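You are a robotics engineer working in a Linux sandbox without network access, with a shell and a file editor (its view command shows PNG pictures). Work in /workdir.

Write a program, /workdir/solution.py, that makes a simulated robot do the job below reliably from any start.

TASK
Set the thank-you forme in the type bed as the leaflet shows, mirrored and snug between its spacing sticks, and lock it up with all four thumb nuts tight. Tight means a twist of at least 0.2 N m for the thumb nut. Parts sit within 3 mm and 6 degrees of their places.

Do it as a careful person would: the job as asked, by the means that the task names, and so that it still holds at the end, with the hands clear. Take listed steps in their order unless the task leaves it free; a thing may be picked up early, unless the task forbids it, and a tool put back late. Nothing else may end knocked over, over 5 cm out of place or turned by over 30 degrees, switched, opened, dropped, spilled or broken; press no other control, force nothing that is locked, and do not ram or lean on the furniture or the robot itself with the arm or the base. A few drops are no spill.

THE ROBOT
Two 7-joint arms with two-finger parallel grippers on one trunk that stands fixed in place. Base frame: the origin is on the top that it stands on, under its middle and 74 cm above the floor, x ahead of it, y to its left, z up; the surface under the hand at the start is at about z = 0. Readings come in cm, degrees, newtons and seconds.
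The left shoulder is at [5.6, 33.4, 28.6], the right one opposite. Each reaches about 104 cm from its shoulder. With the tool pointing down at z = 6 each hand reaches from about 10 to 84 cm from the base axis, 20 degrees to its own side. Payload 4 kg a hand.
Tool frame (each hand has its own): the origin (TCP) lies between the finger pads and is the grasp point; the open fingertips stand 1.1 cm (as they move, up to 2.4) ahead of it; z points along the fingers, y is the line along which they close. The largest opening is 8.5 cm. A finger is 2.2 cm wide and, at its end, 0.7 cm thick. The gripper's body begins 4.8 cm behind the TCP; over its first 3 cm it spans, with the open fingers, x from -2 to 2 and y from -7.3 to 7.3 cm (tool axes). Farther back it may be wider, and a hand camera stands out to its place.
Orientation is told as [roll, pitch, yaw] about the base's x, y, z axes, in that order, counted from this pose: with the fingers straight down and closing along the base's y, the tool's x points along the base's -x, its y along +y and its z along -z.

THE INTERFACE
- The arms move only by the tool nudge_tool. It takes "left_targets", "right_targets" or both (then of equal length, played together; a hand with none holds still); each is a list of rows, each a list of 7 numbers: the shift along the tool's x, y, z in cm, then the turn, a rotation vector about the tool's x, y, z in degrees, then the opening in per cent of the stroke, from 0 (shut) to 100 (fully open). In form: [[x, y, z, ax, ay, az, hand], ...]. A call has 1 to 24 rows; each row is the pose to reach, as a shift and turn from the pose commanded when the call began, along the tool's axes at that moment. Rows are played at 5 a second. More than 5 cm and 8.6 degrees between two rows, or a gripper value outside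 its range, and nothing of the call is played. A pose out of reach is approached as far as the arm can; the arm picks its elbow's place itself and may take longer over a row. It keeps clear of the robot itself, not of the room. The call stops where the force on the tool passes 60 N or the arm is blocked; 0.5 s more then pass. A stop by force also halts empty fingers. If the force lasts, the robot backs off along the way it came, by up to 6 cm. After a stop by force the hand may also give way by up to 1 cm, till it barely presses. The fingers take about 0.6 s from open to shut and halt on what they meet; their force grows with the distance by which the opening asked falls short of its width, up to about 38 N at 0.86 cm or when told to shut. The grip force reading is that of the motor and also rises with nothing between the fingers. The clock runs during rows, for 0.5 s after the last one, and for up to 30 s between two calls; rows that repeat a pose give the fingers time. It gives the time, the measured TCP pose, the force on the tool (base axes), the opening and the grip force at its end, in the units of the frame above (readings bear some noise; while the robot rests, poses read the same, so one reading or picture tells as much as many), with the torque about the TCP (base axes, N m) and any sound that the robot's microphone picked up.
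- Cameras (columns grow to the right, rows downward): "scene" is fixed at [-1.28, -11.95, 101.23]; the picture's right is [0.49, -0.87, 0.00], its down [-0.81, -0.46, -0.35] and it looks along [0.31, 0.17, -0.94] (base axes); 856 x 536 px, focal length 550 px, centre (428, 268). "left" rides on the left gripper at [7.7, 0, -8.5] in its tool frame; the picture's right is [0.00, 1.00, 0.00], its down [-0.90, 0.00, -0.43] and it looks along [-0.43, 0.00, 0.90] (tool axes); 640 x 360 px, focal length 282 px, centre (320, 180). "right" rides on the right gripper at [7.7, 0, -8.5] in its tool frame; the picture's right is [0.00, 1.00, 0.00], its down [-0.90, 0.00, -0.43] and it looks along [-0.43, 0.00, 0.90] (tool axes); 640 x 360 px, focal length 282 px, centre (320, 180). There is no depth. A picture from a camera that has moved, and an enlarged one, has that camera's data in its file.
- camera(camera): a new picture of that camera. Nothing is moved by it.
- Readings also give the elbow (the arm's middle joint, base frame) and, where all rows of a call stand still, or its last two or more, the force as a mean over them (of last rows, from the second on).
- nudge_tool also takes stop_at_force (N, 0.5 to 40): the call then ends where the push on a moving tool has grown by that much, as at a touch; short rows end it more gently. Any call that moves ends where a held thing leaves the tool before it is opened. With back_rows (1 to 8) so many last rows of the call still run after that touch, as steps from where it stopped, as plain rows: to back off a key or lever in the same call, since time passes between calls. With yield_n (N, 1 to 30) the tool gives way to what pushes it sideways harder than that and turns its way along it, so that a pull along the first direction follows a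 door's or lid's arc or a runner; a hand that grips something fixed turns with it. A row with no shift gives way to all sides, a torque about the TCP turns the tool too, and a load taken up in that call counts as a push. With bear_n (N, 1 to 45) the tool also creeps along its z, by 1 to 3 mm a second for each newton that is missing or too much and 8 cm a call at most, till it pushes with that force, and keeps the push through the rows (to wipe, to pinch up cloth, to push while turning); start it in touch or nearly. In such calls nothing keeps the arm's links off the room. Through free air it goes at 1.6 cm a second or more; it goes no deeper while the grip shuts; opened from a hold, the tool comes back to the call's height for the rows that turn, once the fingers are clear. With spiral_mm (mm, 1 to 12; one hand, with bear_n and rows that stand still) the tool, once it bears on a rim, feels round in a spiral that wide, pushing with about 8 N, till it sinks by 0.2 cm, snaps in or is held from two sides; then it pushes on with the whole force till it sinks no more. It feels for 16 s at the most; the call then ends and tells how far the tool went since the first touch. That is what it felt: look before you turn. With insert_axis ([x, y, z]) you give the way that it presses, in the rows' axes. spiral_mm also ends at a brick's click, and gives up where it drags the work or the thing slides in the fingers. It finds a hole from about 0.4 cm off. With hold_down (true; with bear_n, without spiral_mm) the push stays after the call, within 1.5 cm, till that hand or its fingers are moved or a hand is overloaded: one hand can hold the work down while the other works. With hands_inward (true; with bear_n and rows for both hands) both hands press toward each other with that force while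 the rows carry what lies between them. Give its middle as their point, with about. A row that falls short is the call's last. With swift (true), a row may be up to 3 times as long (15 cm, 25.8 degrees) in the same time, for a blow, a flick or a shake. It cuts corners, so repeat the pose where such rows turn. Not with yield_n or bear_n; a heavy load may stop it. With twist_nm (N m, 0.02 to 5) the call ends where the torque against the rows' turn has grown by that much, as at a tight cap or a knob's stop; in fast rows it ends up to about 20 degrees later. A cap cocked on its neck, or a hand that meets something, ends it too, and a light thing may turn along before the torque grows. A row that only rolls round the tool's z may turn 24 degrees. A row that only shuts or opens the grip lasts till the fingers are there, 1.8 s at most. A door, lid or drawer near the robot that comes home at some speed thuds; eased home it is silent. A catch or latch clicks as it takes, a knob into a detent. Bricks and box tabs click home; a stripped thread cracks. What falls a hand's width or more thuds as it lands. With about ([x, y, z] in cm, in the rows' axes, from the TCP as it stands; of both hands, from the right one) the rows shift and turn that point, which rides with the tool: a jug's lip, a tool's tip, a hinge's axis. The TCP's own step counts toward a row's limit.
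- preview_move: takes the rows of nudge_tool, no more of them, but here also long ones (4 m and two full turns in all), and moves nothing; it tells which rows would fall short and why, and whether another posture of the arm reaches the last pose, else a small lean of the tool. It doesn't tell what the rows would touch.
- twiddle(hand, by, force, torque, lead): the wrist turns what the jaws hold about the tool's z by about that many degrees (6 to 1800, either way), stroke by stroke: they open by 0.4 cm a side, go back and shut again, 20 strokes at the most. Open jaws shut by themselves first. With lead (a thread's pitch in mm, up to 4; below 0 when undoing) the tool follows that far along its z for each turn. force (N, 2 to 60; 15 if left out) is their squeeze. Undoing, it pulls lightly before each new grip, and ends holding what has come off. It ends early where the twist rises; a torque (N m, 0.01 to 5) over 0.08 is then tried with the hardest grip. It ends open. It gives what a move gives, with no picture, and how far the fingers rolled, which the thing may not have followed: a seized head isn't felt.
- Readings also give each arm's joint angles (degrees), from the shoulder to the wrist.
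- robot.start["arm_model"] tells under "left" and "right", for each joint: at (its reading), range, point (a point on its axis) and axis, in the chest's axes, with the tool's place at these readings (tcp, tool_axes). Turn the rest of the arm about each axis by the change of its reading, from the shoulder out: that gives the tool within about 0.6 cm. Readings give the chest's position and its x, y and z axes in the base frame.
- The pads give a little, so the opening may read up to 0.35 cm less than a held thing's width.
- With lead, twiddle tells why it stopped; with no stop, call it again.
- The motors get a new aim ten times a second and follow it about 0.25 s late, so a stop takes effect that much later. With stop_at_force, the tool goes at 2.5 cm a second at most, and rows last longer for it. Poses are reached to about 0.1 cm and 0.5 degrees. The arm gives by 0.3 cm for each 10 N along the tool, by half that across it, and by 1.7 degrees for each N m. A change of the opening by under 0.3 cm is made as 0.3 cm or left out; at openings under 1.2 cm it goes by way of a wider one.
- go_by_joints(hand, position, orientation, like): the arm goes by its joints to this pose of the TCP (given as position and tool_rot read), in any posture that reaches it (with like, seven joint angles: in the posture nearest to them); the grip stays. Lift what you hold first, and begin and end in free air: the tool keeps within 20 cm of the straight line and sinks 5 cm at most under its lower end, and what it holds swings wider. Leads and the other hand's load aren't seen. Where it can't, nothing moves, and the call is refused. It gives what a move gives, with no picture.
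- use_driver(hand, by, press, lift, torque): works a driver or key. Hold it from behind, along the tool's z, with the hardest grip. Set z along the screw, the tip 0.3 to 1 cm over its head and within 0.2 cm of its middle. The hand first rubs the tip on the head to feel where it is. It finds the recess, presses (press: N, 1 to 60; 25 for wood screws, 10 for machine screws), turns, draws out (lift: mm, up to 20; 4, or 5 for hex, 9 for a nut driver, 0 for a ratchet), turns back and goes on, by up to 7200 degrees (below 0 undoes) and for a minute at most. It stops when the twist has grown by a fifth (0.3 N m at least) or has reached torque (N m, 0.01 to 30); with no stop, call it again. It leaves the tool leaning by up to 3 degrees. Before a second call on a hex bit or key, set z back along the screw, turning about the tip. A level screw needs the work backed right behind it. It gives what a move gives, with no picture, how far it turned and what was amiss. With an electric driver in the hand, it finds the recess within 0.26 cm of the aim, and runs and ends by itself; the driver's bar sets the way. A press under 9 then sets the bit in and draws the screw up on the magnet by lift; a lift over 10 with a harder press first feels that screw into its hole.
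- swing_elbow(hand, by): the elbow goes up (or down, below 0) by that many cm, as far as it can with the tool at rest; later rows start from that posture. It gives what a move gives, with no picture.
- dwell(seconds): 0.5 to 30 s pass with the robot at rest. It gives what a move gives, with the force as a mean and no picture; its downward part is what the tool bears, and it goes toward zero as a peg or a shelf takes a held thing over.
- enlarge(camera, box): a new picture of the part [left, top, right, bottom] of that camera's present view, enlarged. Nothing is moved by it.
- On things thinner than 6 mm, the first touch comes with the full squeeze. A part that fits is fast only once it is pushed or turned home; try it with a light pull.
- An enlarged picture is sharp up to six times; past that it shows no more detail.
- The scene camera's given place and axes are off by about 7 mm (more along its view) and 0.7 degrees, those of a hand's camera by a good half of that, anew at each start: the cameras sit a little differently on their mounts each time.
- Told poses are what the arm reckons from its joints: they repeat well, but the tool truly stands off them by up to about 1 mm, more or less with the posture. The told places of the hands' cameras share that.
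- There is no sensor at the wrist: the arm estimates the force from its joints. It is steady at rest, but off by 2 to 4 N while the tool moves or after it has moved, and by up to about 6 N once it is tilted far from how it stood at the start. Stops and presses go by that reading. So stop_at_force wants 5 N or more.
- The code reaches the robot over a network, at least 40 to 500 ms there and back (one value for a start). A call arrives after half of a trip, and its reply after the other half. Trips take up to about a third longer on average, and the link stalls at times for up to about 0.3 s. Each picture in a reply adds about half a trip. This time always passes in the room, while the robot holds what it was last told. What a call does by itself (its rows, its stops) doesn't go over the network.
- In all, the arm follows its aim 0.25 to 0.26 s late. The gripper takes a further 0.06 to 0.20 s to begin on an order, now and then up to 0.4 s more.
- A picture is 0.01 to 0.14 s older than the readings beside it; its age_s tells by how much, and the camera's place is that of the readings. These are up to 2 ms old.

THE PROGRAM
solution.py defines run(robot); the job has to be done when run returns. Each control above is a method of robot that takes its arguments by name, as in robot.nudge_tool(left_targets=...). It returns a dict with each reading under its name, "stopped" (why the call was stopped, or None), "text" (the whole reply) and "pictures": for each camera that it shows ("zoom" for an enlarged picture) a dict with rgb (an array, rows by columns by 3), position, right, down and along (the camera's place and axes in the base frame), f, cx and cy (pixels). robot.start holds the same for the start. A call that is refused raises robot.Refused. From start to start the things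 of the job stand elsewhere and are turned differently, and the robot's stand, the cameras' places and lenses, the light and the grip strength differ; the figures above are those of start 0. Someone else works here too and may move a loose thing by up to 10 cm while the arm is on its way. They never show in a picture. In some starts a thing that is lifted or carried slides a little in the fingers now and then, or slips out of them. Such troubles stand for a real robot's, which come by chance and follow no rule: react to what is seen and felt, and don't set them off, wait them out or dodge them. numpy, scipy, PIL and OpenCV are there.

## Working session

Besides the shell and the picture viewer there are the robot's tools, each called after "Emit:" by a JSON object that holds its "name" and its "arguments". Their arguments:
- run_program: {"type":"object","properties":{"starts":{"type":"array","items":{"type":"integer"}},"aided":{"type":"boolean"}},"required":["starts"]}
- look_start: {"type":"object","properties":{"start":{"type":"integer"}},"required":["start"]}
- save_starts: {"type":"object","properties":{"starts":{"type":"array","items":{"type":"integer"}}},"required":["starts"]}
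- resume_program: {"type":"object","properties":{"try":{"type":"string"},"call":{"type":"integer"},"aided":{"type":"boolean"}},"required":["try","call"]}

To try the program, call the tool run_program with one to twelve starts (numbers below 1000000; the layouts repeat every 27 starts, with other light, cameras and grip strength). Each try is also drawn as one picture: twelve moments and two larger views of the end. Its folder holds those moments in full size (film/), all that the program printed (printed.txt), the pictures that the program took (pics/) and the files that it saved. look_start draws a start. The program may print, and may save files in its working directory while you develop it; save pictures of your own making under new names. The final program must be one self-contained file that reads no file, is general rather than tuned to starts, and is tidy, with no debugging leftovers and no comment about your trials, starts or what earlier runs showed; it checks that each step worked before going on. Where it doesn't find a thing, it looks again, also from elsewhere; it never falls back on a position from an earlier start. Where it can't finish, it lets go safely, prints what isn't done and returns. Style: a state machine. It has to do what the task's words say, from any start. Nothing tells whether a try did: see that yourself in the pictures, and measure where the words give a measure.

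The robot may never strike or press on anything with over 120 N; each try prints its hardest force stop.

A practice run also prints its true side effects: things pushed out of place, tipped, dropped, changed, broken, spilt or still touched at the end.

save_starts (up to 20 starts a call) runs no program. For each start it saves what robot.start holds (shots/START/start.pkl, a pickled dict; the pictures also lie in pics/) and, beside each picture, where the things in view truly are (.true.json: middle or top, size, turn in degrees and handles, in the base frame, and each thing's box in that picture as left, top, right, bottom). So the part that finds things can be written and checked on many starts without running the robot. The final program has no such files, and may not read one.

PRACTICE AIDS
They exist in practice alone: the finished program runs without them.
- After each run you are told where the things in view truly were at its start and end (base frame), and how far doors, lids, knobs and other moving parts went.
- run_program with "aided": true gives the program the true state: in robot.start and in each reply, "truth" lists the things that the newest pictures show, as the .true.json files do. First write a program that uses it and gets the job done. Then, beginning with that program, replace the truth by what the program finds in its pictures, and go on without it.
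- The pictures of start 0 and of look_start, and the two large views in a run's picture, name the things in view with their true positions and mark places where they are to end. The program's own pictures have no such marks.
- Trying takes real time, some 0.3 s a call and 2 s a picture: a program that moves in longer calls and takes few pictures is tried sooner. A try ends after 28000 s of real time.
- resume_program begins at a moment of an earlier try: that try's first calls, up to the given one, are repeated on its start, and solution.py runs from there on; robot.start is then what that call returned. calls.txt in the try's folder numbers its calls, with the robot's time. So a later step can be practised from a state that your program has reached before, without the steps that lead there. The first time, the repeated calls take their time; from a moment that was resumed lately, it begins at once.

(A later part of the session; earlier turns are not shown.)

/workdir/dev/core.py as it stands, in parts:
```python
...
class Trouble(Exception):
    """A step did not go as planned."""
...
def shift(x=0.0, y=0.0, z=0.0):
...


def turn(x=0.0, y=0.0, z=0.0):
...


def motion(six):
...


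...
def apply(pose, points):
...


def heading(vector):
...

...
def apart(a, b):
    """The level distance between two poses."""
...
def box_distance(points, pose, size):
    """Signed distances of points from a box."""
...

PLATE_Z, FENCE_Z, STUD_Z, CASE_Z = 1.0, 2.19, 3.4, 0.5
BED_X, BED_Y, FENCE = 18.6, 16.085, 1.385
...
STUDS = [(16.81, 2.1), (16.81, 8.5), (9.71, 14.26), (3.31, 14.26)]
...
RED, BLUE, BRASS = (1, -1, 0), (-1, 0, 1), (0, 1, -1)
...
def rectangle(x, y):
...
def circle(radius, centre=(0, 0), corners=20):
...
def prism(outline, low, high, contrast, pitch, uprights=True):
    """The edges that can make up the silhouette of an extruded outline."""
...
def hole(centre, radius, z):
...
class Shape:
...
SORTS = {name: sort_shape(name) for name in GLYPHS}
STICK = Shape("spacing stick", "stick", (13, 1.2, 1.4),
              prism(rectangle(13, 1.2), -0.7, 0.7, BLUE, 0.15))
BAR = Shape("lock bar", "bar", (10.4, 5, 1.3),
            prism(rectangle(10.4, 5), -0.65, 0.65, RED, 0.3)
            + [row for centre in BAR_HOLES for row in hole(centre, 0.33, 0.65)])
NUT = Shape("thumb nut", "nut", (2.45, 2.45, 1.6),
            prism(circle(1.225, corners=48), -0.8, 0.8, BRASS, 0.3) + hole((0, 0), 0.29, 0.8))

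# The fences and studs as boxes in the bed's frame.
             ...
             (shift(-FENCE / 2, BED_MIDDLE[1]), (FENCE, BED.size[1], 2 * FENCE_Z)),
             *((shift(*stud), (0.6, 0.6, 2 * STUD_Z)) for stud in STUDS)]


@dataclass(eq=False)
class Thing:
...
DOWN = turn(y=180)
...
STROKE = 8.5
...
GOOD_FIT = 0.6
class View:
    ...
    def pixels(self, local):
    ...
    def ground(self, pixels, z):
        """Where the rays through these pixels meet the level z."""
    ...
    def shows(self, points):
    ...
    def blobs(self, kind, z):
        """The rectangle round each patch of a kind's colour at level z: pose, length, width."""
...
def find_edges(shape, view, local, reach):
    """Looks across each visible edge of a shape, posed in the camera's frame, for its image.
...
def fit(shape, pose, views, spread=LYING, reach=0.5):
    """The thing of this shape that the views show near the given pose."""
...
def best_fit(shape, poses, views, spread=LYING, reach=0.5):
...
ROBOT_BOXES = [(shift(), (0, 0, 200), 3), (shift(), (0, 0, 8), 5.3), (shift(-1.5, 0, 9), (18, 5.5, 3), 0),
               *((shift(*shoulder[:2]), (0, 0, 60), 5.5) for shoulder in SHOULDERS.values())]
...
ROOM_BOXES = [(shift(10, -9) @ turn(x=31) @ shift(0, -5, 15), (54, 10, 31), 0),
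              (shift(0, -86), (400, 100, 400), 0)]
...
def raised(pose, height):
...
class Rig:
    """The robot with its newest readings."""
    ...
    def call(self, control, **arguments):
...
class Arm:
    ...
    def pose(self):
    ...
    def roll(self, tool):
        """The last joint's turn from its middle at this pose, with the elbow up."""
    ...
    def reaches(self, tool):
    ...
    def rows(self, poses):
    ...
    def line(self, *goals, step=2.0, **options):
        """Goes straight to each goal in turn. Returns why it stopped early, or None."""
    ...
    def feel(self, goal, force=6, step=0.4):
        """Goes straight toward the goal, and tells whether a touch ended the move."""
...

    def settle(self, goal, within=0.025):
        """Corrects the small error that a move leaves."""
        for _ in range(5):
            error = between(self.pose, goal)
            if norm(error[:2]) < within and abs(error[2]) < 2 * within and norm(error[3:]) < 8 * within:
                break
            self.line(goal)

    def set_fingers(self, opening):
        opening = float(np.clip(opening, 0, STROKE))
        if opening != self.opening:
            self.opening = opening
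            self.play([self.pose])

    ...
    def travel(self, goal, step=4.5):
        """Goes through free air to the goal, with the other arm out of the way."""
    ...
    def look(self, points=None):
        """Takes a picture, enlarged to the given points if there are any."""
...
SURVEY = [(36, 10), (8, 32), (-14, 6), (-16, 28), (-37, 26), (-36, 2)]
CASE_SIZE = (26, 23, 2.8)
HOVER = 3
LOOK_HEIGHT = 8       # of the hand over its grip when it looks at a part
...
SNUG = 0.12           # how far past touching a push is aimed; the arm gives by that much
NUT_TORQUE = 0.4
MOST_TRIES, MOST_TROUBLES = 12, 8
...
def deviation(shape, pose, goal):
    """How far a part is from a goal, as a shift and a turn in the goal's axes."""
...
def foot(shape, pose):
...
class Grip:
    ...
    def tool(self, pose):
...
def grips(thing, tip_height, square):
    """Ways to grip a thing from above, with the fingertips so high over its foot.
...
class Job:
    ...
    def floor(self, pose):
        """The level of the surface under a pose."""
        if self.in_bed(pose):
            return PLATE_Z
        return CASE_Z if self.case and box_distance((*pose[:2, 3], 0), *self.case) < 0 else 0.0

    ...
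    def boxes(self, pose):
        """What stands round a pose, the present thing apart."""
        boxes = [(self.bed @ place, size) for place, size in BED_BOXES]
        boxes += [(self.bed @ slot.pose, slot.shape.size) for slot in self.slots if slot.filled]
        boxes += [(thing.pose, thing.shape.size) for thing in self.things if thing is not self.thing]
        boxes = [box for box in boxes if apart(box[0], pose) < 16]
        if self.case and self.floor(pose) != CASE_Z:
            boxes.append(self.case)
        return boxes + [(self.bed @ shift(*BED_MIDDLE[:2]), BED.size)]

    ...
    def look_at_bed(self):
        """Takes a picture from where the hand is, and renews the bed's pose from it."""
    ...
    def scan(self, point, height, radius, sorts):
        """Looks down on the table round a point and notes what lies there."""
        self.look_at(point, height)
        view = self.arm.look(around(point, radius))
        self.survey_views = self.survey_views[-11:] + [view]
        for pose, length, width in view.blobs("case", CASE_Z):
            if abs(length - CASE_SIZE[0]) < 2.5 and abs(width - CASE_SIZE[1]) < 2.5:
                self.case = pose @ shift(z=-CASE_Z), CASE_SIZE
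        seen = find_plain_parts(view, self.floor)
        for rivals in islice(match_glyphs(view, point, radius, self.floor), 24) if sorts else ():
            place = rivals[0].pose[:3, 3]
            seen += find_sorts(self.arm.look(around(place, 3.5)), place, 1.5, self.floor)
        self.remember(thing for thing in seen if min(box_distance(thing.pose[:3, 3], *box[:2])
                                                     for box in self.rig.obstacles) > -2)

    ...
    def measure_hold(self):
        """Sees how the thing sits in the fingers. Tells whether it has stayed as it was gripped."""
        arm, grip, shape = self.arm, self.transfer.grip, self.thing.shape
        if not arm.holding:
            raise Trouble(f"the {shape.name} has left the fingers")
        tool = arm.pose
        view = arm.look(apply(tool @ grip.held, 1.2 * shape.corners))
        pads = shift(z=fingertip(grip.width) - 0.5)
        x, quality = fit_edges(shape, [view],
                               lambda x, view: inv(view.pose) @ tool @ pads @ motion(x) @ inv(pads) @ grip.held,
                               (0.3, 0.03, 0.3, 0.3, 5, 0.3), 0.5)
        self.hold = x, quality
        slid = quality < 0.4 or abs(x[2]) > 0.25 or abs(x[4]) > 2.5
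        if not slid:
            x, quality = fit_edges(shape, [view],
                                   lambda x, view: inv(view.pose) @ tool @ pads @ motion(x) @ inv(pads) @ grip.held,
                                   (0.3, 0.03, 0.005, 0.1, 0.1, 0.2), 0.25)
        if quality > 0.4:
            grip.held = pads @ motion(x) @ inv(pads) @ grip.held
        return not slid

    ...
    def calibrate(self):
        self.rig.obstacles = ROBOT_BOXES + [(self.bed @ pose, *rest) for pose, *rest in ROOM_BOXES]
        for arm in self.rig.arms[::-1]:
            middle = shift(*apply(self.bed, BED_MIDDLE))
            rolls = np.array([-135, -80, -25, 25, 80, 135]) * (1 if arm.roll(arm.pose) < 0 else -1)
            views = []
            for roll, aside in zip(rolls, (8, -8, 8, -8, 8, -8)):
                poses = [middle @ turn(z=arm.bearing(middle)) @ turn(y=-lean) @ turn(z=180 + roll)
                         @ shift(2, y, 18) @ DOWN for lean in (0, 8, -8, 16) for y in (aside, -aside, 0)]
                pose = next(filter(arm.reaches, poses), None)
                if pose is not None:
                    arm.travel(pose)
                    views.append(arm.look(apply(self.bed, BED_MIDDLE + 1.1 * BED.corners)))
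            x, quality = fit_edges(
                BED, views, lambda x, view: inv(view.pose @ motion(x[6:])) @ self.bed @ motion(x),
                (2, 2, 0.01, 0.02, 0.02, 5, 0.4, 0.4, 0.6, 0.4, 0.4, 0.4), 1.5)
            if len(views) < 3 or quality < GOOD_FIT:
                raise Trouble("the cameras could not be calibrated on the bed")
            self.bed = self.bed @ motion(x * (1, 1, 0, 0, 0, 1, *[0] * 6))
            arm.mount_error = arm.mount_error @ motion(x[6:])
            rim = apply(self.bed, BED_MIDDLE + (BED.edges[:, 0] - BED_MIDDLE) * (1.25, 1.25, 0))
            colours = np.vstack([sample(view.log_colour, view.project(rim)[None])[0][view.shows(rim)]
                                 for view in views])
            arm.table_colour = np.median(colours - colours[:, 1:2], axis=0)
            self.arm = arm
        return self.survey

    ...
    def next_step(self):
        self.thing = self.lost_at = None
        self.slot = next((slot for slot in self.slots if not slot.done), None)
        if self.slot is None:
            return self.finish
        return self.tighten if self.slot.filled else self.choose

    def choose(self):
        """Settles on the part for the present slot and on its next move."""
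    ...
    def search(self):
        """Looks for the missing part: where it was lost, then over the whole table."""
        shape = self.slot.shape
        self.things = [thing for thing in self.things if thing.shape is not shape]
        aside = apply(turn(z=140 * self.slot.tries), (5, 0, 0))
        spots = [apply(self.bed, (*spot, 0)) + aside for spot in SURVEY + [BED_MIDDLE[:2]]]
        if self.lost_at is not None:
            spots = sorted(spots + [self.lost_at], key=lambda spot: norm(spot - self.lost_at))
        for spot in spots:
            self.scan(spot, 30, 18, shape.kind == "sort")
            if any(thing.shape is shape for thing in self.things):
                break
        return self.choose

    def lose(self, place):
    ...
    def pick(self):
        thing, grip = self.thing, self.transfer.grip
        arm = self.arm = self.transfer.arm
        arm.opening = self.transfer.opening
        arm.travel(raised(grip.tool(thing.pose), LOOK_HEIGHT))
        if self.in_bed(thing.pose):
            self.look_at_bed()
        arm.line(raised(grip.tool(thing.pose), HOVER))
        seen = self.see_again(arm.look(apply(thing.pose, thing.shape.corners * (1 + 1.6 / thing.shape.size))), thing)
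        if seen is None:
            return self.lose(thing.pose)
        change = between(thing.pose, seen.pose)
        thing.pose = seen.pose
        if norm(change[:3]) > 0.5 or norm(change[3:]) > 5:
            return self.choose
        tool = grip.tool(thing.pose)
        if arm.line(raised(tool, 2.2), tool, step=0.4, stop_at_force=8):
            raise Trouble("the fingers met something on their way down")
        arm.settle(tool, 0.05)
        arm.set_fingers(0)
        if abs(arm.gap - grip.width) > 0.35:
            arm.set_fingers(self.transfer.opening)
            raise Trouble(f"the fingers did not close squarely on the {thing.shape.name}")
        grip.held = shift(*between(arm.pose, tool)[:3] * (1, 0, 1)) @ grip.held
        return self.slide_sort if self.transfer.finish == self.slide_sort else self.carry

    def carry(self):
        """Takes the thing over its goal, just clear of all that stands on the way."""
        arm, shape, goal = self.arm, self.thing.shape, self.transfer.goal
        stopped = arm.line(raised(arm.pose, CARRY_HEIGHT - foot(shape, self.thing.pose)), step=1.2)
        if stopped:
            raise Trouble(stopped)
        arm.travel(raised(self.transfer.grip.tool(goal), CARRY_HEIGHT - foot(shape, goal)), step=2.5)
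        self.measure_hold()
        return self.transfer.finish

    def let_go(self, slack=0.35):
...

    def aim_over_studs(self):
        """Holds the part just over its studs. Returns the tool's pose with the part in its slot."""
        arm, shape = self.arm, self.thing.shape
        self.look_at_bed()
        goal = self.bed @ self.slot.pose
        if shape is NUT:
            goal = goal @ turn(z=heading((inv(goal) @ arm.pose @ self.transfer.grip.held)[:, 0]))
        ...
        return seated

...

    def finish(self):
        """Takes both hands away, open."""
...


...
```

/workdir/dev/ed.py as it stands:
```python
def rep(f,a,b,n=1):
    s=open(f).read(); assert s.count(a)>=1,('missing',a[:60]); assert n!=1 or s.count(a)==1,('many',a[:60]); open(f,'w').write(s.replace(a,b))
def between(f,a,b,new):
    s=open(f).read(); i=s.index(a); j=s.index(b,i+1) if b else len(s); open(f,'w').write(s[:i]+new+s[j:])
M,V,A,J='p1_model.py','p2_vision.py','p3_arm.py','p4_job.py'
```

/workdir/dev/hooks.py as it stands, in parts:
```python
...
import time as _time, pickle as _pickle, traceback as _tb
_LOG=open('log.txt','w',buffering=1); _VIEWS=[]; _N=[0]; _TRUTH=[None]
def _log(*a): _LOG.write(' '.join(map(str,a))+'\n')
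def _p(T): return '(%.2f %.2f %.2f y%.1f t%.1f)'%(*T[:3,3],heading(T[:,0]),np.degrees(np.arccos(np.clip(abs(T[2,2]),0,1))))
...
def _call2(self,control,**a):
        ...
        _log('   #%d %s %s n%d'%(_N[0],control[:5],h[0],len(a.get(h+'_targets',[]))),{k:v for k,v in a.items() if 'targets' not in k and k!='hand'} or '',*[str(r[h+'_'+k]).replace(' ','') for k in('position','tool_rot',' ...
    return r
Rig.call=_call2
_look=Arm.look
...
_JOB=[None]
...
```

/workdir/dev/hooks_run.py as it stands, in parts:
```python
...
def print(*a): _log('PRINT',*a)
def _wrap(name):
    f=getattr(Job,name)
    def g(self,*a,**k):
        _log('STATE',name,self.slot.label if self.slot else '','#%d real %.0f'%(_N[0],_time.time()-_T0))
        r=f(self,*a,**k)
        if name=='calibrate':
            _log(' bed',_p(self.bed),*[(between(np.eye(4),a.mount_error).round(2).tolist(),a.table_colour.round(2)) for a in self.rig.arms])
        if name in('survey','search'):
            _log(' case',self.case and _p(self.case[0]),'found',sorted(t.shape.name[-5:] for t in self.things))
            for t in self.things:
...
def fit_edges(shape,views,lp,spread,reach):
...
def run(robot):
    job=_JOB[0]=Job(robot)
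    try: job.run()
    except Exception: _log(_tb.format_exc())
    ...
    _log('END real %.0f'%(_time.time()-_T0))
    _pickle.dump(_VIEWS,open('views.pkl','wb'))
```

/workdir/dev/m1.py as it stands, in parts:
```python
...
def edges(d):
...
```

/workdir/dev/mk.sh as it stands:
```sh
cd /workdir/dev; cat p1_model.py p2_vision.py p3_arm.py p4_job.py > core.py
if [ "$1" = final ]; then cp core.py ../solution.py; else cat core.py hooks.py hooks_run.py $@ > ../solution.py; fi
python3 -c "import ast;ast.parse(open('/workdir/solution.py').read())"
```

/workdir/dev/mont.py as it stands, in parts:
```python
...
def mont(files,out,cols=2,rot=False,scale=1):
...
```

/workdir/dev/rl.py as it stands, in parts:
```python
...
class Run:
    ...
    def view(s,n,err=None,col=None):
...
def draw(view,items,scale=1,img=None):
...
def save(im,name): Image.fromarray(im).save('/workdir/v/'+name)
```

```bash
cd /workdir/runs/011_start0 && grep -E 'RES|spiral|twidd|sound' log.txt | cut -c1-420
```

```text
   #3 nudge r n3 {'bear_n': 6, 'spiral_mm': 4} [44.5,13.08,5.73] [0.4,0.6,-119.8] [1.5,-1.1,2.2] 2.48 q [-19  70  57  -2] t865 stopped in row 3 (right hand): it sank and bears again, or is held from two sides; the com {'the right tool went since the first touch': [-0.38, -0.05, -0.6]}
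RES 0.2 0 [ 0.05 -0.02  3.72] 3.52 [-0.1  -0.02  2.89] [ 1.5 -1.1  2.2] [   0.4    0.6 -119.8] 865.3 stopped in row 3 (right hand): it sank and bears again, or is held from two sides; the commanded pose is now the measured one
   #6 nudge r n3 {'bear_n': 6, 'spiral_mm': 4} [44.51,13.03,5.73] [0.0,1.0,-120.1] [1.4,-0.2,1.4] 2.48 q [-19  71  57  -2] t873 stopped in row 3 (right hand): it sank and bears again, or is held from two sides; the com {'the right tool went since the first touch': [0.1, -0.15, -0.61]}
RES -0.2 0 [ 0.   -0.06  3.63] 3.51 [-0.09 -0.07  2.89] [ 1.4 -0.2  1.4] [   0.     1.  -120.1] 872.8 stopped in row 3 (right hand): it sank and bears again, or is held from two sides; the commanded pose is now the measured one
   #9 nudge r n3 {'bear_n': 6, 'spiral_mm': 4} [44.45,13.07,5.74] [0.2,0.2,-120.0] [1.4,-1.8,1.4] 2.48 q [-18  70  58  -2] t883 stopped in row 3 (right hand): it sank and bears again, or is held from two sides; the com {'the right tool went since the first touch': [-0.18, -0.41, -0.6]}
RES 0 0.3 [-0.05  0.    3.69] 3.49 [-0.15 -0.03  2.9 ] [ 1.4 -1.8  1.4] [   0.2    0.2 -120. ] 882.8 stopped in row 3 (right hand): it sank and bears again, or is held from two sides; the commanded pose is now the measured one
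   #12 nudge r n3 {'bear_n': 6, 'spiral_mm': 4} [44.43,13.06,5.74] [0.0,0.1,-120.0] [1.2,0.8,1.5] 2.48 q [-18  70  58  -2] t891 stopped in row 3 (right hand): it sank and bears again, or is held from two sides; the com {'the right tool went since the first touch': [-0.22, 0.19, -0.6]}
RES 0 -0.3 [ 0.01 -0.04  3.67] 3.51 [-0.17 -0.04  2.9 ] [1.2 0.8 1.5] [ 0.0e+00  1.0e-01 -1.2e+02] 891.1 stopped in row 3 (right hand): it sank and bears again, or is held from two sides; the commanded pose is now the measured one
   #15 nudge r n3 {'bear_n': 6, 'spiral_mm': 6} [45.19,13.6,5.86] [0.0,0.8,-120.0] [1.3,0.0,0.6] 2.48 q [-18  68  58  -1] t900 stopped in row 3 (right hand): it sank and bears again, or is held from two sides; the com {'the right tool went since the first touch': [0.24, 0.15, -0.5]}
RES 0.3 0.3 [ 0.01 -0.04  3.69] 3.52 [0.59 0.5  3.02] [1.3 0.  0.6] [   0.     0.8 -120. ] 900.4 stopped in row 3 (right hand): it sank and bears again, or is held from two sides; the commanded pose is now the measured one
   #18 nudge r n3 {'bear_n': 6, 'spiral_mm': 6} [44.43,13.04,5.72] [-0.1,0.3,-119.9] [0.6,-0.5,0.1] 2.48 q [-18  70  58  -1] t911 stopped in row 3 (right hand): it sank and bears again, or is held from two sides; the com {'the right tool went since the first touch': [0.24, -0.09, -0.61]}
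RES -0.4 0 [-0.02 -0.02  3.72] 3.48 [-0.17 -0.06  2.88] [ 0.6 -0.5  0.1] [-1.000e-01  3.000e-01 -1.199e+02] 910.8 stopped in row 3 (right hand): it sank and bears again, or is held from two sides; the commanded pose is now the measured one
   #21 nudge r n3 {'bear_n': 6, 'spiral_mm': 4} [44.39,13.07,5.73] [0.2,0.0,-119.9] [1.0,-1.4,1.7] 2.48 q [-18  70  58  -1] t919 stopped in row 3 (right hand): it sank and bears again, or is held from two sides; the com {'the right tool went since the first touch': [-0.25, -0.08, -0.6]}
RES 0 0 [ 0.02 -0.03  3.71] 3.51 [-0.21 -0.03  2.89] [ 1.  -1.4  1.7] [   0.2    0.  -119.9] 919.2 stopped in row 3 (right hand): it sank and bears again, or is held from two sides; the commanded pose is now the measured one
   #24 nudge r n3 {'bear_n': 6, 'spiral_mm': 4} [44.29,13.08,5.74] [0.3,0.5,-120.0] [1.4,-2.0,0.8] 2.45 q [-18  70  57  -2] t930 stopped in row 3 (right hand): it sank and bears again, or is held from two sides; the com {'the right tool went since the first touch': [-0.48, -0.25, -0.6]}
RES 0.15 0.15 [-0.04 -0.01  3.74] 3.48 [-0.31 -0.02  2.9 ] [ 1.4 -2.   0.8] [   0.3    0.5 -120. ] 929.5 stopped in row 3 (right hand): it sank and bears again, or is held from two sides; the commanded pose is now the measured one
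   #26 twidd r n0 {'by': 1800, 'lead': 1, 'torque': 0.3} [44.34,13.21,5.64] [-0.9,-0.2,39.6] [-0.3,-1.4,1.0] 3.74 q [  35   71   62 -170] t993  {'fingers rolled': 920.0, 'strokes': 6}
RES 0.3 None
   #28 twidd r n0 {'by': 1800, 'lead': 1, 'torque': 0.3} [44.41,13.27,5.42] [-0.2,0.5,48.9] [1.1,-2.1,1.9] 3.74 q [  34   70   63 -162] t1065  {'fingers rolled': 890.0, 'strokes': 6}
RES 0.3 None
   #30 twidd r n0 {'by': 1800, 'lead': 1, 'torque': 0.3} [44.4,13.22,5.41] [0.5,0.8,111.2] [0.0,-1.4,0.2] 3.74 q [  19   69   60 -108] t1104 the twist at the wrist rose to the torque asked for {'fingers rolled': 321.0, 'strokes': 4}
RES 0.3 the twist at the wrist rose to the torque asked for
   #32 twidd r n0 {'by': 200, 'lead': 1, 'torque': 0.5} [44.43,13.27,5.41] [1.0,-0.4,-170.0] [-0.1,-1.6,0.6] 3.67 q [  0  68  59 -41] t1131 the twist at the wrist rose to the torque asked for {'fingers rolled': 97.0, 'strokes': 3}
RES 0.5 clock: 1131.2
   #34 twidd r n0 {'by': 200, 'lead': 1, 'torque': 0.8} [44.31,13.28,5.37] [1.1,0.1,169.8] [1.0,-1.0,0.9] 3.81 q [  5  69  58 -58] t1152  {'fingers rolled': 200.0, 'strokes': 3}
RES 0.8 clock: 1152.3
   #36 twidd r n0 {'by': 200, 'lead': 1, 'torque': 1.2} [44.38,13.21,5.34] [0.7,0.8,150.0] [-0.1,-0.7,0.3] 3.81 q [ 10  69  58 -75] t1172  {'fingers rolled': 200.0, 'strokes': 3}
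RES 1.2 clock: 1172.1
   #38 twidd r n0 {'by': 200, 'lead': 1, 'torque': 2} [44.4,13.26,5.21] [0.7,0.1,178.9] [-0.8,-0.7,1.4] 3.81 q [  3  69  57 -50] t1209 it turns too hard, or the strokes slip, at about 0.58 N m {'fingers rolled': 137.0, 'strokes': 5}
RES 2 clock: 1209.1
   #40 twidd r n0 {'by': 200, 'lead': 1, 'torque': 3} [44.39,13.25,5.24] [0.7,-0.8,-153.3] [0.2,0.0,1.6] 3.85 q [ -4  68  58 -26] t1244 it turns too hard, or the strokes slip, at about 0.71 N m {'fingers rolled': 130.0, 'strokes': 5}
RES 3 clock: 1244.5
```

```bash
cd /workdir/dev && cat > t2.py <<'E'
from rl import *
r=Run(9)
case=shift(33.33,33.82)@turn(z=90.8)
C=Shape('case','case',(26,23,2.8),prism(rectangle(26,23),0,1.5,RED,0.4))
ns=[]
for n in r.m:
    if n<31: continue
    v=r.view(n)
    s=v.shows(apply(case,C.edges[:,0])).mean()
    if s>0.75 and v.f<500: ns.append(n)
print(ns)
mont([draw(r.view(n),[(C,case)]) for n in (ns[0],ns[1],ns[3],ns[-1])],'/workdir/v/a.png',2)
E
python3 t2.py
```

```text
[31, 358, 538, 567, 620, 668, 725, 742]
```

View /workdir/v/a.png

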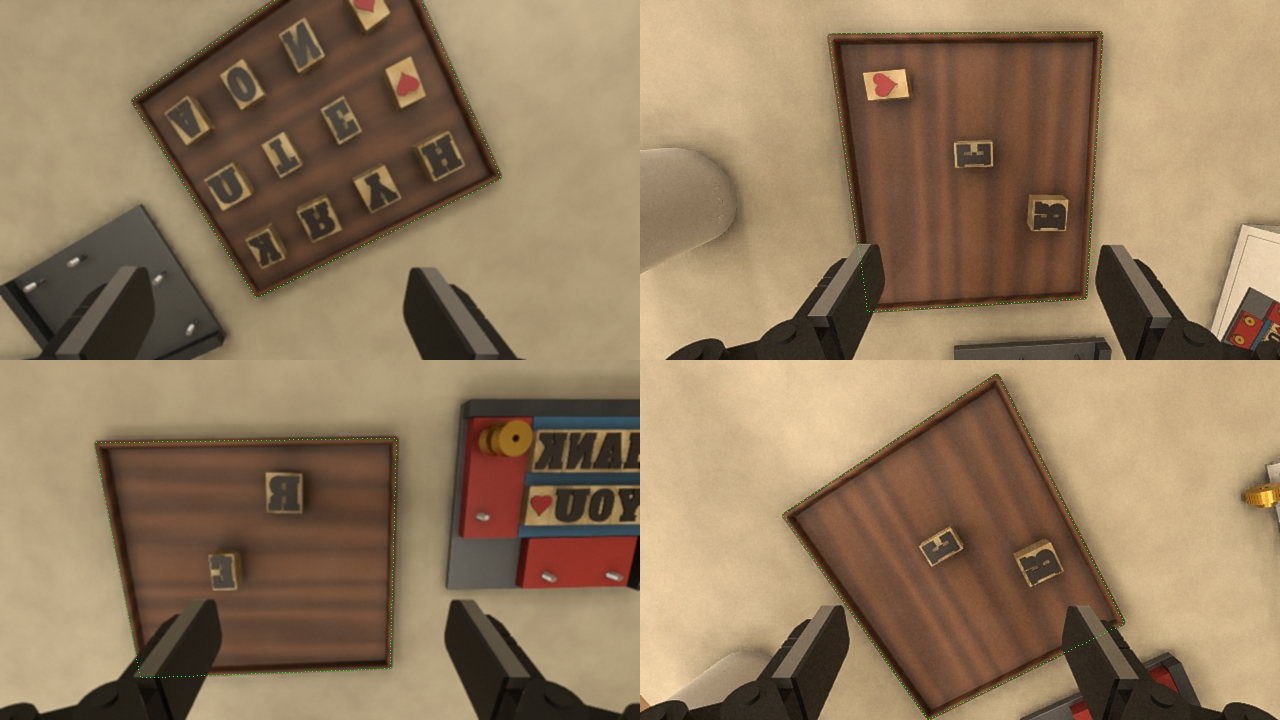

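```bash
cd /workdir/dev && cat > t2.py <<'E'
from rl import *
r=Run(9)
case=shift(33.33,33.82)@turn(z=90.8)
vs=[r.view(n) for n in [31, 358, 538, 567, 620, 668, 725, 742,534,536]]
res=[]
for h in (1.0,1.3,1.6,2.0,2.4):
  for g in (-0.2,0,0.2,0.4,0.6):
    C=Shape('case','case',(26,23,2.8),prism(rectangle(26+g,23+g),0,h,RED,0.6))
    t=fit(C,case,vs,reach=0.6); res.append((round(t.quality,3),h,g,t.pose[:2,3].round(2)))
for x in sorted(res,key=lambda x:-x[0])[:6]: print(x)
v=r.view(358); print([v.ground(p,1.5).round(2) for p in [(300,33),(300,38),(300,45)]])
save(cv2.resize(v.rgb[20:110,180:300].astype(np.uint8),None,fx=6,fy=6,interpolation=cv2.INTER_CUBIC),'a.png')
E
python3 t2.py
```

```text
(0.967, 1.3, 0.4, array([33.32, 33.75]))
(0.95, 1.0, 0.6, array([33.29, 33.76]))
(0.914, 1.0, 0.4, array([33.32, 33.76]))
(0.908, 1.3, 0.6, array([33.3 , 33.76]))
(0.902, 1.6, 0.4, array([33.32, 33.75]))
(0.825, 1.6, 0.2, array([33.34, 33.79]))
[array([30.68, 46.76,  1.5 ]), array([30.67, 46.38,  1.5 ]), array([30.64, 45.84,  1.5 ])]
```

```bash
cd /workdir/dev && python3 - <<'E'
from ed import *
rep(M,'1.0, 2.19, 3.4, 0.5','1.0, 2.19, 3.5, 0.5')
rep(M,'''NUT = Shape("thumb nut", "nut", (2.45, 2.45, 1.6),
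            prism(circle(1.225, corners=48), -0.8, 0.8, BRASS, 0.3) + hole((0, 0), 0.29, 0.8))
''','''NUT = Shape("thumb nut", "nut", (2.5, 2.5, 1.6),
            prism(circle(1.265, corners=48), -0.77, 0.77, BRASS, 0.3) + hole((0, 0), 0.283, 0.8))
CASE = Shape("type case", "case", (26.4, 23.4, 2 * CASE_Z), prism(rectangle(26.4, 23.4), 0, 1.3, RED, 0.6))
''')
rep(M,'''for stud in STUDS)]
''','''for stud in STUDS)]
CASE_BOXES = [(shift(), CASE.size), *((shift(x), (0.6, 23.4, 2.8)) for x in (-12.9, 12.9)),
              *((shift(0, y), (26.4, 0.6, 2.8)) for y in (-11.4, 11.4))]
''')
between(A,'    def settle(','    def set_fingers(','''    def feel_round(self):
        """Bears down lightly and feels round in a spiral until the held part sinks."""
        self.rig.call("nudge_tool", **self.rows([self.pose] * 3), bear_n=6, spiral_mm=4)

''')
rep(J,'CASE_SIZE = (26, 23, 2.8)\n','')
rep(J,'''        return CASE_Z if self.case and box_distance((*pose[:2, 3], 0), *self.case) < 0 else 0.0''','''        return CASE_Z if self.case and box_distance((*pose[:2, 3], 0), self.case.pose, CASE.size) < 0 else 0.0''')
rep(J,'''        if self.case and self.floor(pose) != CASE_Z:
            boxes.append(self.case)
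''','''        if self.case:
            boxes += [(self.case.pose @ place, size) for place, size in CASE_BOXES]
''')
rep(J,'''        for pose, length, width in view.blobs("case", CASE_Z):
            if abs(length - CASE_SIZE[0]) < 2.5 and abs(width - CASE_SIZE[1]) < 2.5:
                self.case = pose @ shift(z=-CASE_Z), CASE_SIZE
''','''        for pose, length, width in view.blobs("case", 0):
            if abs(length - CASE.size[0]) < 3 and abs(width - CASE.size[1]) < 3:
                case = best_fit(CASE, [pose, pose @ turn(z=90)], [view], reach=2)
                if case.quality > GOOD_FIT and view.shows(apply(case.pose, CASE.edges[:, 0])).mean() > 0.76:
                    self.case = case
''')
rep(J,'        arm.settle(tool, 0.05)\n','')
between(J,'    def aim_over_studs(','    def finish(','''    def thread_on(self):
        """Lowers the held part over the tips of its studs."""
        arm, shape, grip = self.arm, self.thing.shape, self.transfer.grip
        self.look_at_bed()
        goal = self.bed @ self.slot.pose
        if shape is NUT:
            goal = goal @ turn(z=heading((inv(goal) @ arm.pose @ grip.held)[:, 0]))
        touch = raised(grip.tool(goal), STUD_Z - foot(shape, goal))
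        arm.feel(raised(touch, 0.35), 8)
        arm.feel(raised(touch, -0.55), 8, step=0.15)
        if arm.pose[2, 3] > touch[2, 3] - 0.3:
            arm.feel_round()
        if arm.pose[2, 3] > touch[2, 3] - 0.3 or apart(arm.pose, touch) > 0.5:
            raise Trouble(f"the {shape.name} did not go onto its stud")

    def lay_bar(self):
        """Threads the bar onto its studs as far as the fingers have room, and lets it slide home."""
        arm = self.arm
        self.thread_on()
        arm.feel(raised(arm.pose, self.transfer.grip.tool(self.transfer.goal)[2, 3] - arm.pose[2, 3]), 8, step=0.2)
        self.transfer.goal = self.bed @ self.slot.pose
        self.let_go(0.2)
        return self.check

    def start_nut(self):
        """Sets the nut on its stud, down to where the thread begins."""
        self.thread_on()
        self.let_go()
        return self.check

    def tighten(self):
        """Spins the nut down its thread until it takes the torque."""
        loose = Thing(NUT, raised(self.bed @ self.slot.pose, THREAD))
        ways = [(arm, grip.tool(loose.pose)) for arm in self.rig.arms for grip in grips(loose, 0.35, True)]
        self.arm, tool = self.handiest(ways)
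        arm = self.arm
        arm.opening = NUT.size[0] + 0.8
        arm.travel(raised(tool, LOOK_HEIGHT))
        if arm.line(raised(tool, 2)) or arm.feel(tool, 8):
            raise Trouble("the fingers met something on their way down")
        for _ in range(5):
            stopped = self.rig.call("twiddle", hand=arm.name, by=1800, lead=1, torque=NUT_TORQUE)["stopped"]
            arm.opening = arm.gap
            if stopped:
                break
        arm.line(raised(arm.pose, 2), raised(arm.pose, LOOK_HEIGHT))
        self.slot.tight = "torque asked" in (stopped or "")
        return self.check

    def handiest(self, ways):
        ways = [(arm, tool) for arm, tool in ways if arm.reaches(tool) and arm.reaches(raised(tool, LOOK_HEIGHT))]
        if not ways:
            raise Trouble("no hand reaches there")
        return min(ways, key=lambda way: (way[0] is not self.arm, abs(way[0].roll(way[1]) - way[0].roll(way[0].pose))))

    def check(self):
        """Sees whether the part sits in its slot."""
        slot = self.slot
        self.look_at_bed()
        goal = self.bed @ slot.pose
        view = self.arm.look(apply(goal, slot.shape.corners * (1 + 1.6 / slot.shape.size)))
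        if slot.shape is NUT:
            seen = best_fit(NUT, [goal, raised(goal, THREAD)], [view], (0.04, 0.04, 0.5, 0.1, 0.1, 1), 0.3)
        else:
            seen = fit(slot.shape, goal, [view], reach=0.3)
        error = deviation(slot.shape, seen.pose, goal)
        self.checked = error
        slot.filled = seen.quality > 0.45 and norm(error[:2]) < 0.2 and norm(error[3:]) < 3
        slot.tight = slot.tight and slot.filled and error[2] < THREAD / 2
        if not slot.filled:
            return self.lose(goal)
        self.things = [thing for thing in self.things if thing is not self.thing]
        return self.next_step

    def recover(self):
        """Frees the hand after a trouble and takes the step up again."""
        arm = self.arm
        if arm.holding:
            self.transfer.goal, self.transfer.finish = self.thing.pose, self.put_down
            return self.carry
        place = arm.pose
        arm.line(raised(place, max(0, 11 - place[2, 3])))
        arm.set_fingers(STROKE)
        if self.slot is None:
            return self.find_bed
        return self.lose(place)

''')
rep(J,'NUT_TORQUE = 0.4','THREAD = 0.6          # how far a nut runs down its stud\nNUT_TORQUE = 0.4')
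rep(J,"CARRY_HEIGHT - foot(shape, self.thing.pose)), step=1.2)","CARRY_HEIGHT - foot(shape, arm.pose @ self.transfer.grip.held)), step=1.2)")
rep(J,'''        return self.tighten if self.slot.filled else self.choose
''','''        return self.choose
''')
rep(J,'''            return self.finish
        candidates =''','''            return self.finish
        if self.slot.filled:
            return self.tighten
        candidates =''')
rep(J,'abs(x[2]) > 0.25 or abs(x[4]) > 2.5','abs(x[2]) > 0.3 or abs(x[4]) > 4')
E
python3 - <<'E'
s=open('/workdir/dev/hooks.py').read()
s=s.replace('''    return r
Rig.call''','''        arm=self.arms[h=='right']
        if arm.opening==0 and _TRUTH[0] and _JOB[0].thing is not None and _STATE[0] not in('push_stick',):
            if _STATE[0]=='pick' and arm.holding:
                c=_JOB[0].thing.pose[:3,3]; ds=[norm(c-u['centre']) for u in _TRUTH[0]]; k=int(np.argmin(ds)); _HELD[0]=_TRUTH[0][k]['name'] if ds[k]<1.2 else None
            us=[u for u in r.get('truth') or [] if u['name']==_HELD[0]]
            if us:
                u=min(us,key=lambda u:norm(u['centre']-arm.pose[:3,3])); _log('    H',apply(inv(arm.pose),u['centre']).round(2).tolist(),'tilt',u['tilt'],'at',u['centre'],'F',r[h+'_gripper_force'])
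    return r
Rig.call''')
s=s.replace("_TRUTH=[None]","_TRUTH=[None]; _HELD=[None]; _STATE=['']; _SNAP={}")
open('/workdir/dev/hooks.py','w').write(s)
s=open('/workdir/dev/hooks_run.py').read()
s=s.replace('''        r=f(self,*a,**k)
''','''        _STATE[0]=name
        if name in('choose','search','survey','recover','inspect'): _SNAP[_N[0]]=_snapshot(self,name)
        r=f(self,*a,**k)
        if name=='check': _log(' checked',self.checked.round(2).tolist(),self.slot.filled,self.slot.tight)
''')
s=s.replace("self.case and _p(self.case[0])","self.case and _p(self.case.pose)")
s=s.replace('''def _wrap(name):''','''def _snapshot(j,name):
    L=lambda a:None if a is None else np.asarray(a).tolist()
    return dict(state=name,bed=L(j.bed),case=j.case and L(j.case.pose),arm=j.arm.name,arms=[(a.opening,a.parked,L(a.mount_error),L(a.table_colour)) for a in j.rig.arms],
        slots=[(bool(s.filled),bool(s.tight)) for s in j.slots],slot=j.slot and j.slots.index(j.slot),things=[(t.shape.name,L(t.pose)) for t in j.things],lost=L(j.lost_at))
def _restore(j,s):
    A=lambda a:None if a is None else np.array(a)
    SH={x.name:x for x in [*SORTS.values(),STICK,BAR,NUT]}
    j.bed=A(s['bed']); j.case=s['case'] and Thing(CASE,A(s['case'])); j.arm=j.rig.arms[s['arm']=='right']
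    j.rig.obstacles = ROBOT_BOXES + [(j.bed @ pose, *rest) for pose, *rest in ROOM_BOXES]
    for a,(o,p,m,c) in zip(j.rig.arms,s['arms']): a.opening,a.parked,a.mount_error,a.table_colour=o,p,A(m),A(c)
    for x,(f,t) in zip(j.slots,s['slots']): x.filled,x.tight=f,t
    j.slot=None if s['slot'] is None else j.slots[s['slot']]; j.things=[Thing(SH[n],A(p)) for n,p in s['things']]; j.lost_at=A(s['lost'])
    j.find_bed=getattr(j,s['state'])
_RESUME=None
def _wrap(name):''')
s=s.replace('''    try: job.run()''','''    if _RESUME: _restore(job,_RESUME)
    try: job.run()''')
s=s.replace("_pickle.dump(_VIEWS,open('views.pkl','wb'))","_pickle.dump(_VIEWS,open('views.pkl','wb')); _pickle.dump(_SNAP,open('snap.pkl','wb'))")
open('/workdir/dev/hooks_run.py','w').write(s)
E
sh mk.sh; cat > t2.py <<'E'
from rl import *
r=Run(9)
for n in (521,550,579,603,635):
    v=r.view(n); tool=r.m[n]['tool']; held=shift(z=2.84-0.8)@DOWN; pads=shift(z=1.9)
    for sp,re in (((0.3, 0.03, 0.3, 0.3, 5, 0.3), 0.5),((0.3, 0.03, 0.005, 0.1, 0.1, 0.2), 0.25)):
        x,q=fit_edges(NUT,[v],lambda x, view: inv(view.pose) @ tool @ pads @ motion(x) @ inv(pads) @ held,sp,re); print(n,x.round(2),round(q,2))
E
python3 t2.py
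```

```text
521 [ -0.25  -0.03   0.2   -0.14 -11.67  -0.02] 0.72
521 [ 0.04 -0.03 -0.   -0.02 -0.03  0.  ] 0.66
550 [ 0.25  0.02 -0.22  0.2   2.07 -0.  ] 0.84
550 [ 0.07  0.02 -0.   -0.01  0.03 -0.  ] 0.76
579 [ 0.02  0.05  0.04  0.14 -0.35  0.  ] 0.95
579 [ 0.05  0.05  0.    0.04 -0.03  0.  ] 0.96
603 [-4.900e-01  1.000e-02  8.500e-01  1.400e-01  1.311e+01 -2.000e-02] 0.74
603 [-0.04  0.03 -0.   -0.01  0.02  0.  ] 0.58
635 [ 0.1  -0.01 -0.19 -1.3  -1.93 -0.01] 0.85
635 [-0.04 -0.04 -0.   -0.1  -0.06 -0.  ] 0.71
```

```bash
cd /workdir/dev && cat >> rl.py <<'E'
def marks(view,shape,pose,reach,scale=4,margin=25):
    local=inv(view.pose)@pose
    pts,found,normal,real,_=find_edges(shape,view,local,reach)
    px=view.pixels(apply(local,pts)); lo=np.maximum(px.min(0)-margin,0).astype(int); hi=(px.max(0)+margin).astype(int)
    im=cv2.resize(view.rgb[lo[1]:hi[1],lo[0]:hi[0]].astype(np.uint8),None,fx=scale,fy=scale,interpolation=cv2.INTER_CUBIC)
    P=lambda p:tuple(np.round((p-lo+.5)*scale-.5).astype(int).tolist())
    for p,f,ok in zip(px,found,real):
        cv2.circle(im,P(p),1,(0,255,0),-1); cv2.circle(im,P(f),2,(0,255,255) if ok else (255,0,255),1)
    return im
E
cat > t2.py <<'E'
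from rl import *
r=Run(9)
ims=[]
for n in (521,603):
    v=r.view(n); tool=r.m[n]['tool']; held=shift(0.03,z=2.84-0.8)@DOWN
    ims.append(marks(v,NUT,tool@held,0.2,scale=2.5))
mont(ims,'/workdir/v/a.png',2)
E
python3 t2.py
```

```text
(no output)
```

View /workdir/v/a.png

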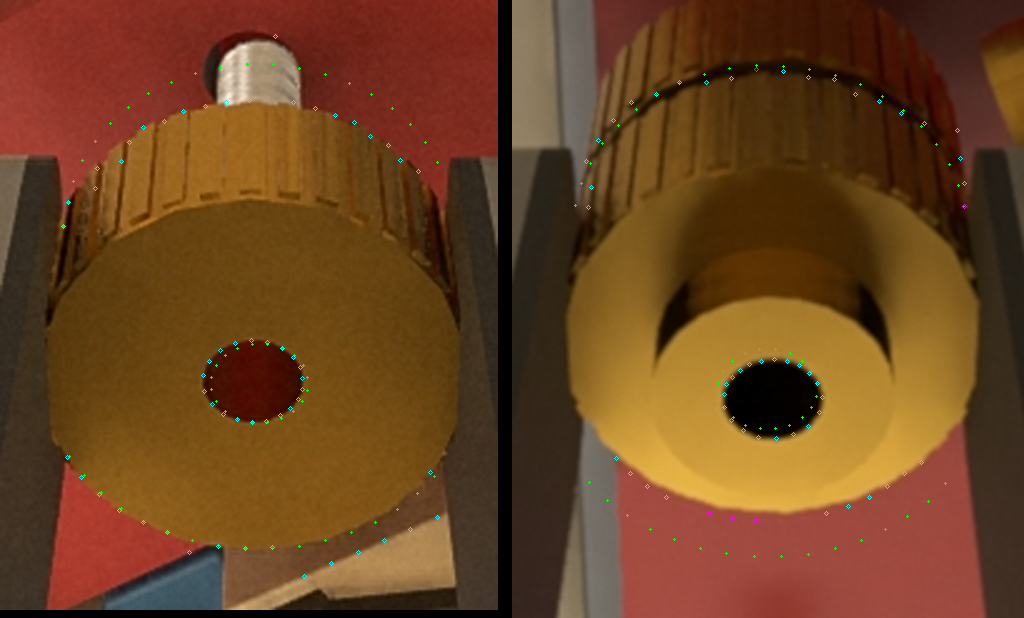

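```bash
cd /workdir/dev && cat > t2.py <<'E'
from rl import *
r=Run(9)
for low in (-0.3,-0.25,-0.2,-0.15,-0.1):
  for rad in (1.24,1.265):
    N=Shape("thumb nut", "nut", (2.5, 2.5, 1.6),prism(circle(rad, corners=48), low, 0.78, BRASS, 0.3) + hole((0, 0), 0.283, 0.8))
    o=[]
    for n in (521,550):
        v=r.view(n); tool=r.m[n]['tool']; held=shift(z=2.84-0.8)@DOWN; pads=shift(z=1.9)
        x,q=fit_edges(N,[v],lambda x, view: inv(view.pose) @ tool @ pads @ motion(x) @ inv(pads) @ held,(0.3, 0.03, 0.3, 0.3, 5, 0.3), 0.5); o.append((x[[0,2,4]].round(2).tolist(),round(q,2)))
    for n,p in ((514,shift(41.56,-25.97,0.8)),(545,shift(21.07,-22.93,0.8))):
        t=fit(N,p,[r.view(n)],(1,1,0.5,5,5,1)); o.append((between(p,t.pose)[2:5].round(2).tolist(),round(t.quality,2)))
    print(low,rad,*o)
v=r.view(603); z=r.m[603]['tool'][2,3]-2.84+1.6
s=v.f/apply(inv(v.pose),(*r.m[603]['tool'][:2,3],z))[2]; print((893-652)/2.5/s,(822-723)/2.5/s)
import glob
print([(f.split('/')[3],t['name'],t['tilt']) for f in glob.glob('/workdir/shots/*/pics/*.true.json') for t in (lambda d:d if isinstance(d,list) else d['things'])(json.load(open(f))) if t.get('tilt')])
E
python3 t2.py
```

```text
-0.3 1.24 ([0.1, -0.08, -0.95], 1.0) ([1.13, -1.27, 8.85], 0.79) ([0.15, -0.21, 0.39], 0.94) ([0.1, 0.65, 0.02], 0.96)
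-0.3 1.265 ([-0.02, 0.08, -0.86], 0.99) ([1.04, -1.16, 9.01], 0.8) ([-0.07, 0.05, 0.34], 0.94) ([-0.11, 0.58, -0.17], 0.96)
-0.25 1.24 ([0.16, -0.16, -0.4], 0.99) ([1.19, -1.35, 9.2], 0.77) ([0.21, 0.25, -0.1], 0.95) ([0.17, 0.17, -0.39], 0.95)
-0.25 1.265 ([0.06, -0.02, -0.07], 0.98) ([1.09, -1.22, 9.29], 0.78) ([-0.01, 0.23, -0.17], 0.95) ([-0.04, 0.11, -0.49], 0.95)
-0.2 1.24 ([0.25, -0.27, 0.43], 0.99) ([1.26, -1.43, 9.64], 0.75) ([0.26, 0.4, -0.46], 0.94) ([0.24, -0.25, -0.9], 0.93)
-0.2 1.265 ([0.15, -0.13, 0.71], 1.0) ([1.15, -1.28, 9.62], 0.76) ([0.03, 0.38, -0.43], 0.95) ([0.04, -0.36, -0.97], 0.92)
-0.15 1.24 ([0.34, -0.37, 1.16], 1.0) ([1.37, -1.57, 10.32], 0.74) ([0.3, 0.52, -0.69], 0.94) ([0.31, -0.9, -0.8], 0.92)
-0.15 1.265 ([0.23, -0.21, 1.26], 0.99) ([1.31, -1.48, 10.74], 0.72) ([0.08, 0.4, -0.83], 0.94) ([0.09, -0.83, -0.89], 0.92)
-0.1 1.24 ([0.42, -0.46, 1.74], 0.99) ([1.43, -1.64, 10.65], 0.72) ([0.33, 0.51, -0.99], 0.91) ([0.34, -1.1, -0.85], 0.92)
-0.1 1.265 ([0.32, -0.32, 1.99], 0.96) ([1.38, -1.57, 11.11], 0.7) ([0.09, 0.43, -0.87], 0.9) ([0.12, -1.09, -0.79], 0.9)
1.3845875230541493 0.5687724679766007
[('17', 'lock bar', 1), ('17', 'lock bar', 1), ('17', 'lock bar', 1), ('19', 'lock bar', 1), ('19', 'lock bar', 1), ('19', 'lock bar', 1), ('4', 'lock bar', 1), ('4', 'lock bar', 1), ('4', 'lock bar', 1)]
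```

```bash
cd /workdir/dev && sed -i 's/corners=48), -0.77, 0.77, BRASS/corners=48), -0.26, 0.78, BRASS/' p1_model.py && python3 - <<'E'
from ed import *
rep(J,'for roll, aside in zip(rolls, (8, -8, 8, -8, 8, -8)):','for roll, aside, height in zip(rolls, (8, -8, 8, -8, 8, -8), (20, 10, 20, 10, 10, 20)):')
rep(J,'shift(2, y, 18)','shift(2, y, height)')
E
sh mk.sh; nproc
```

```text
2
```

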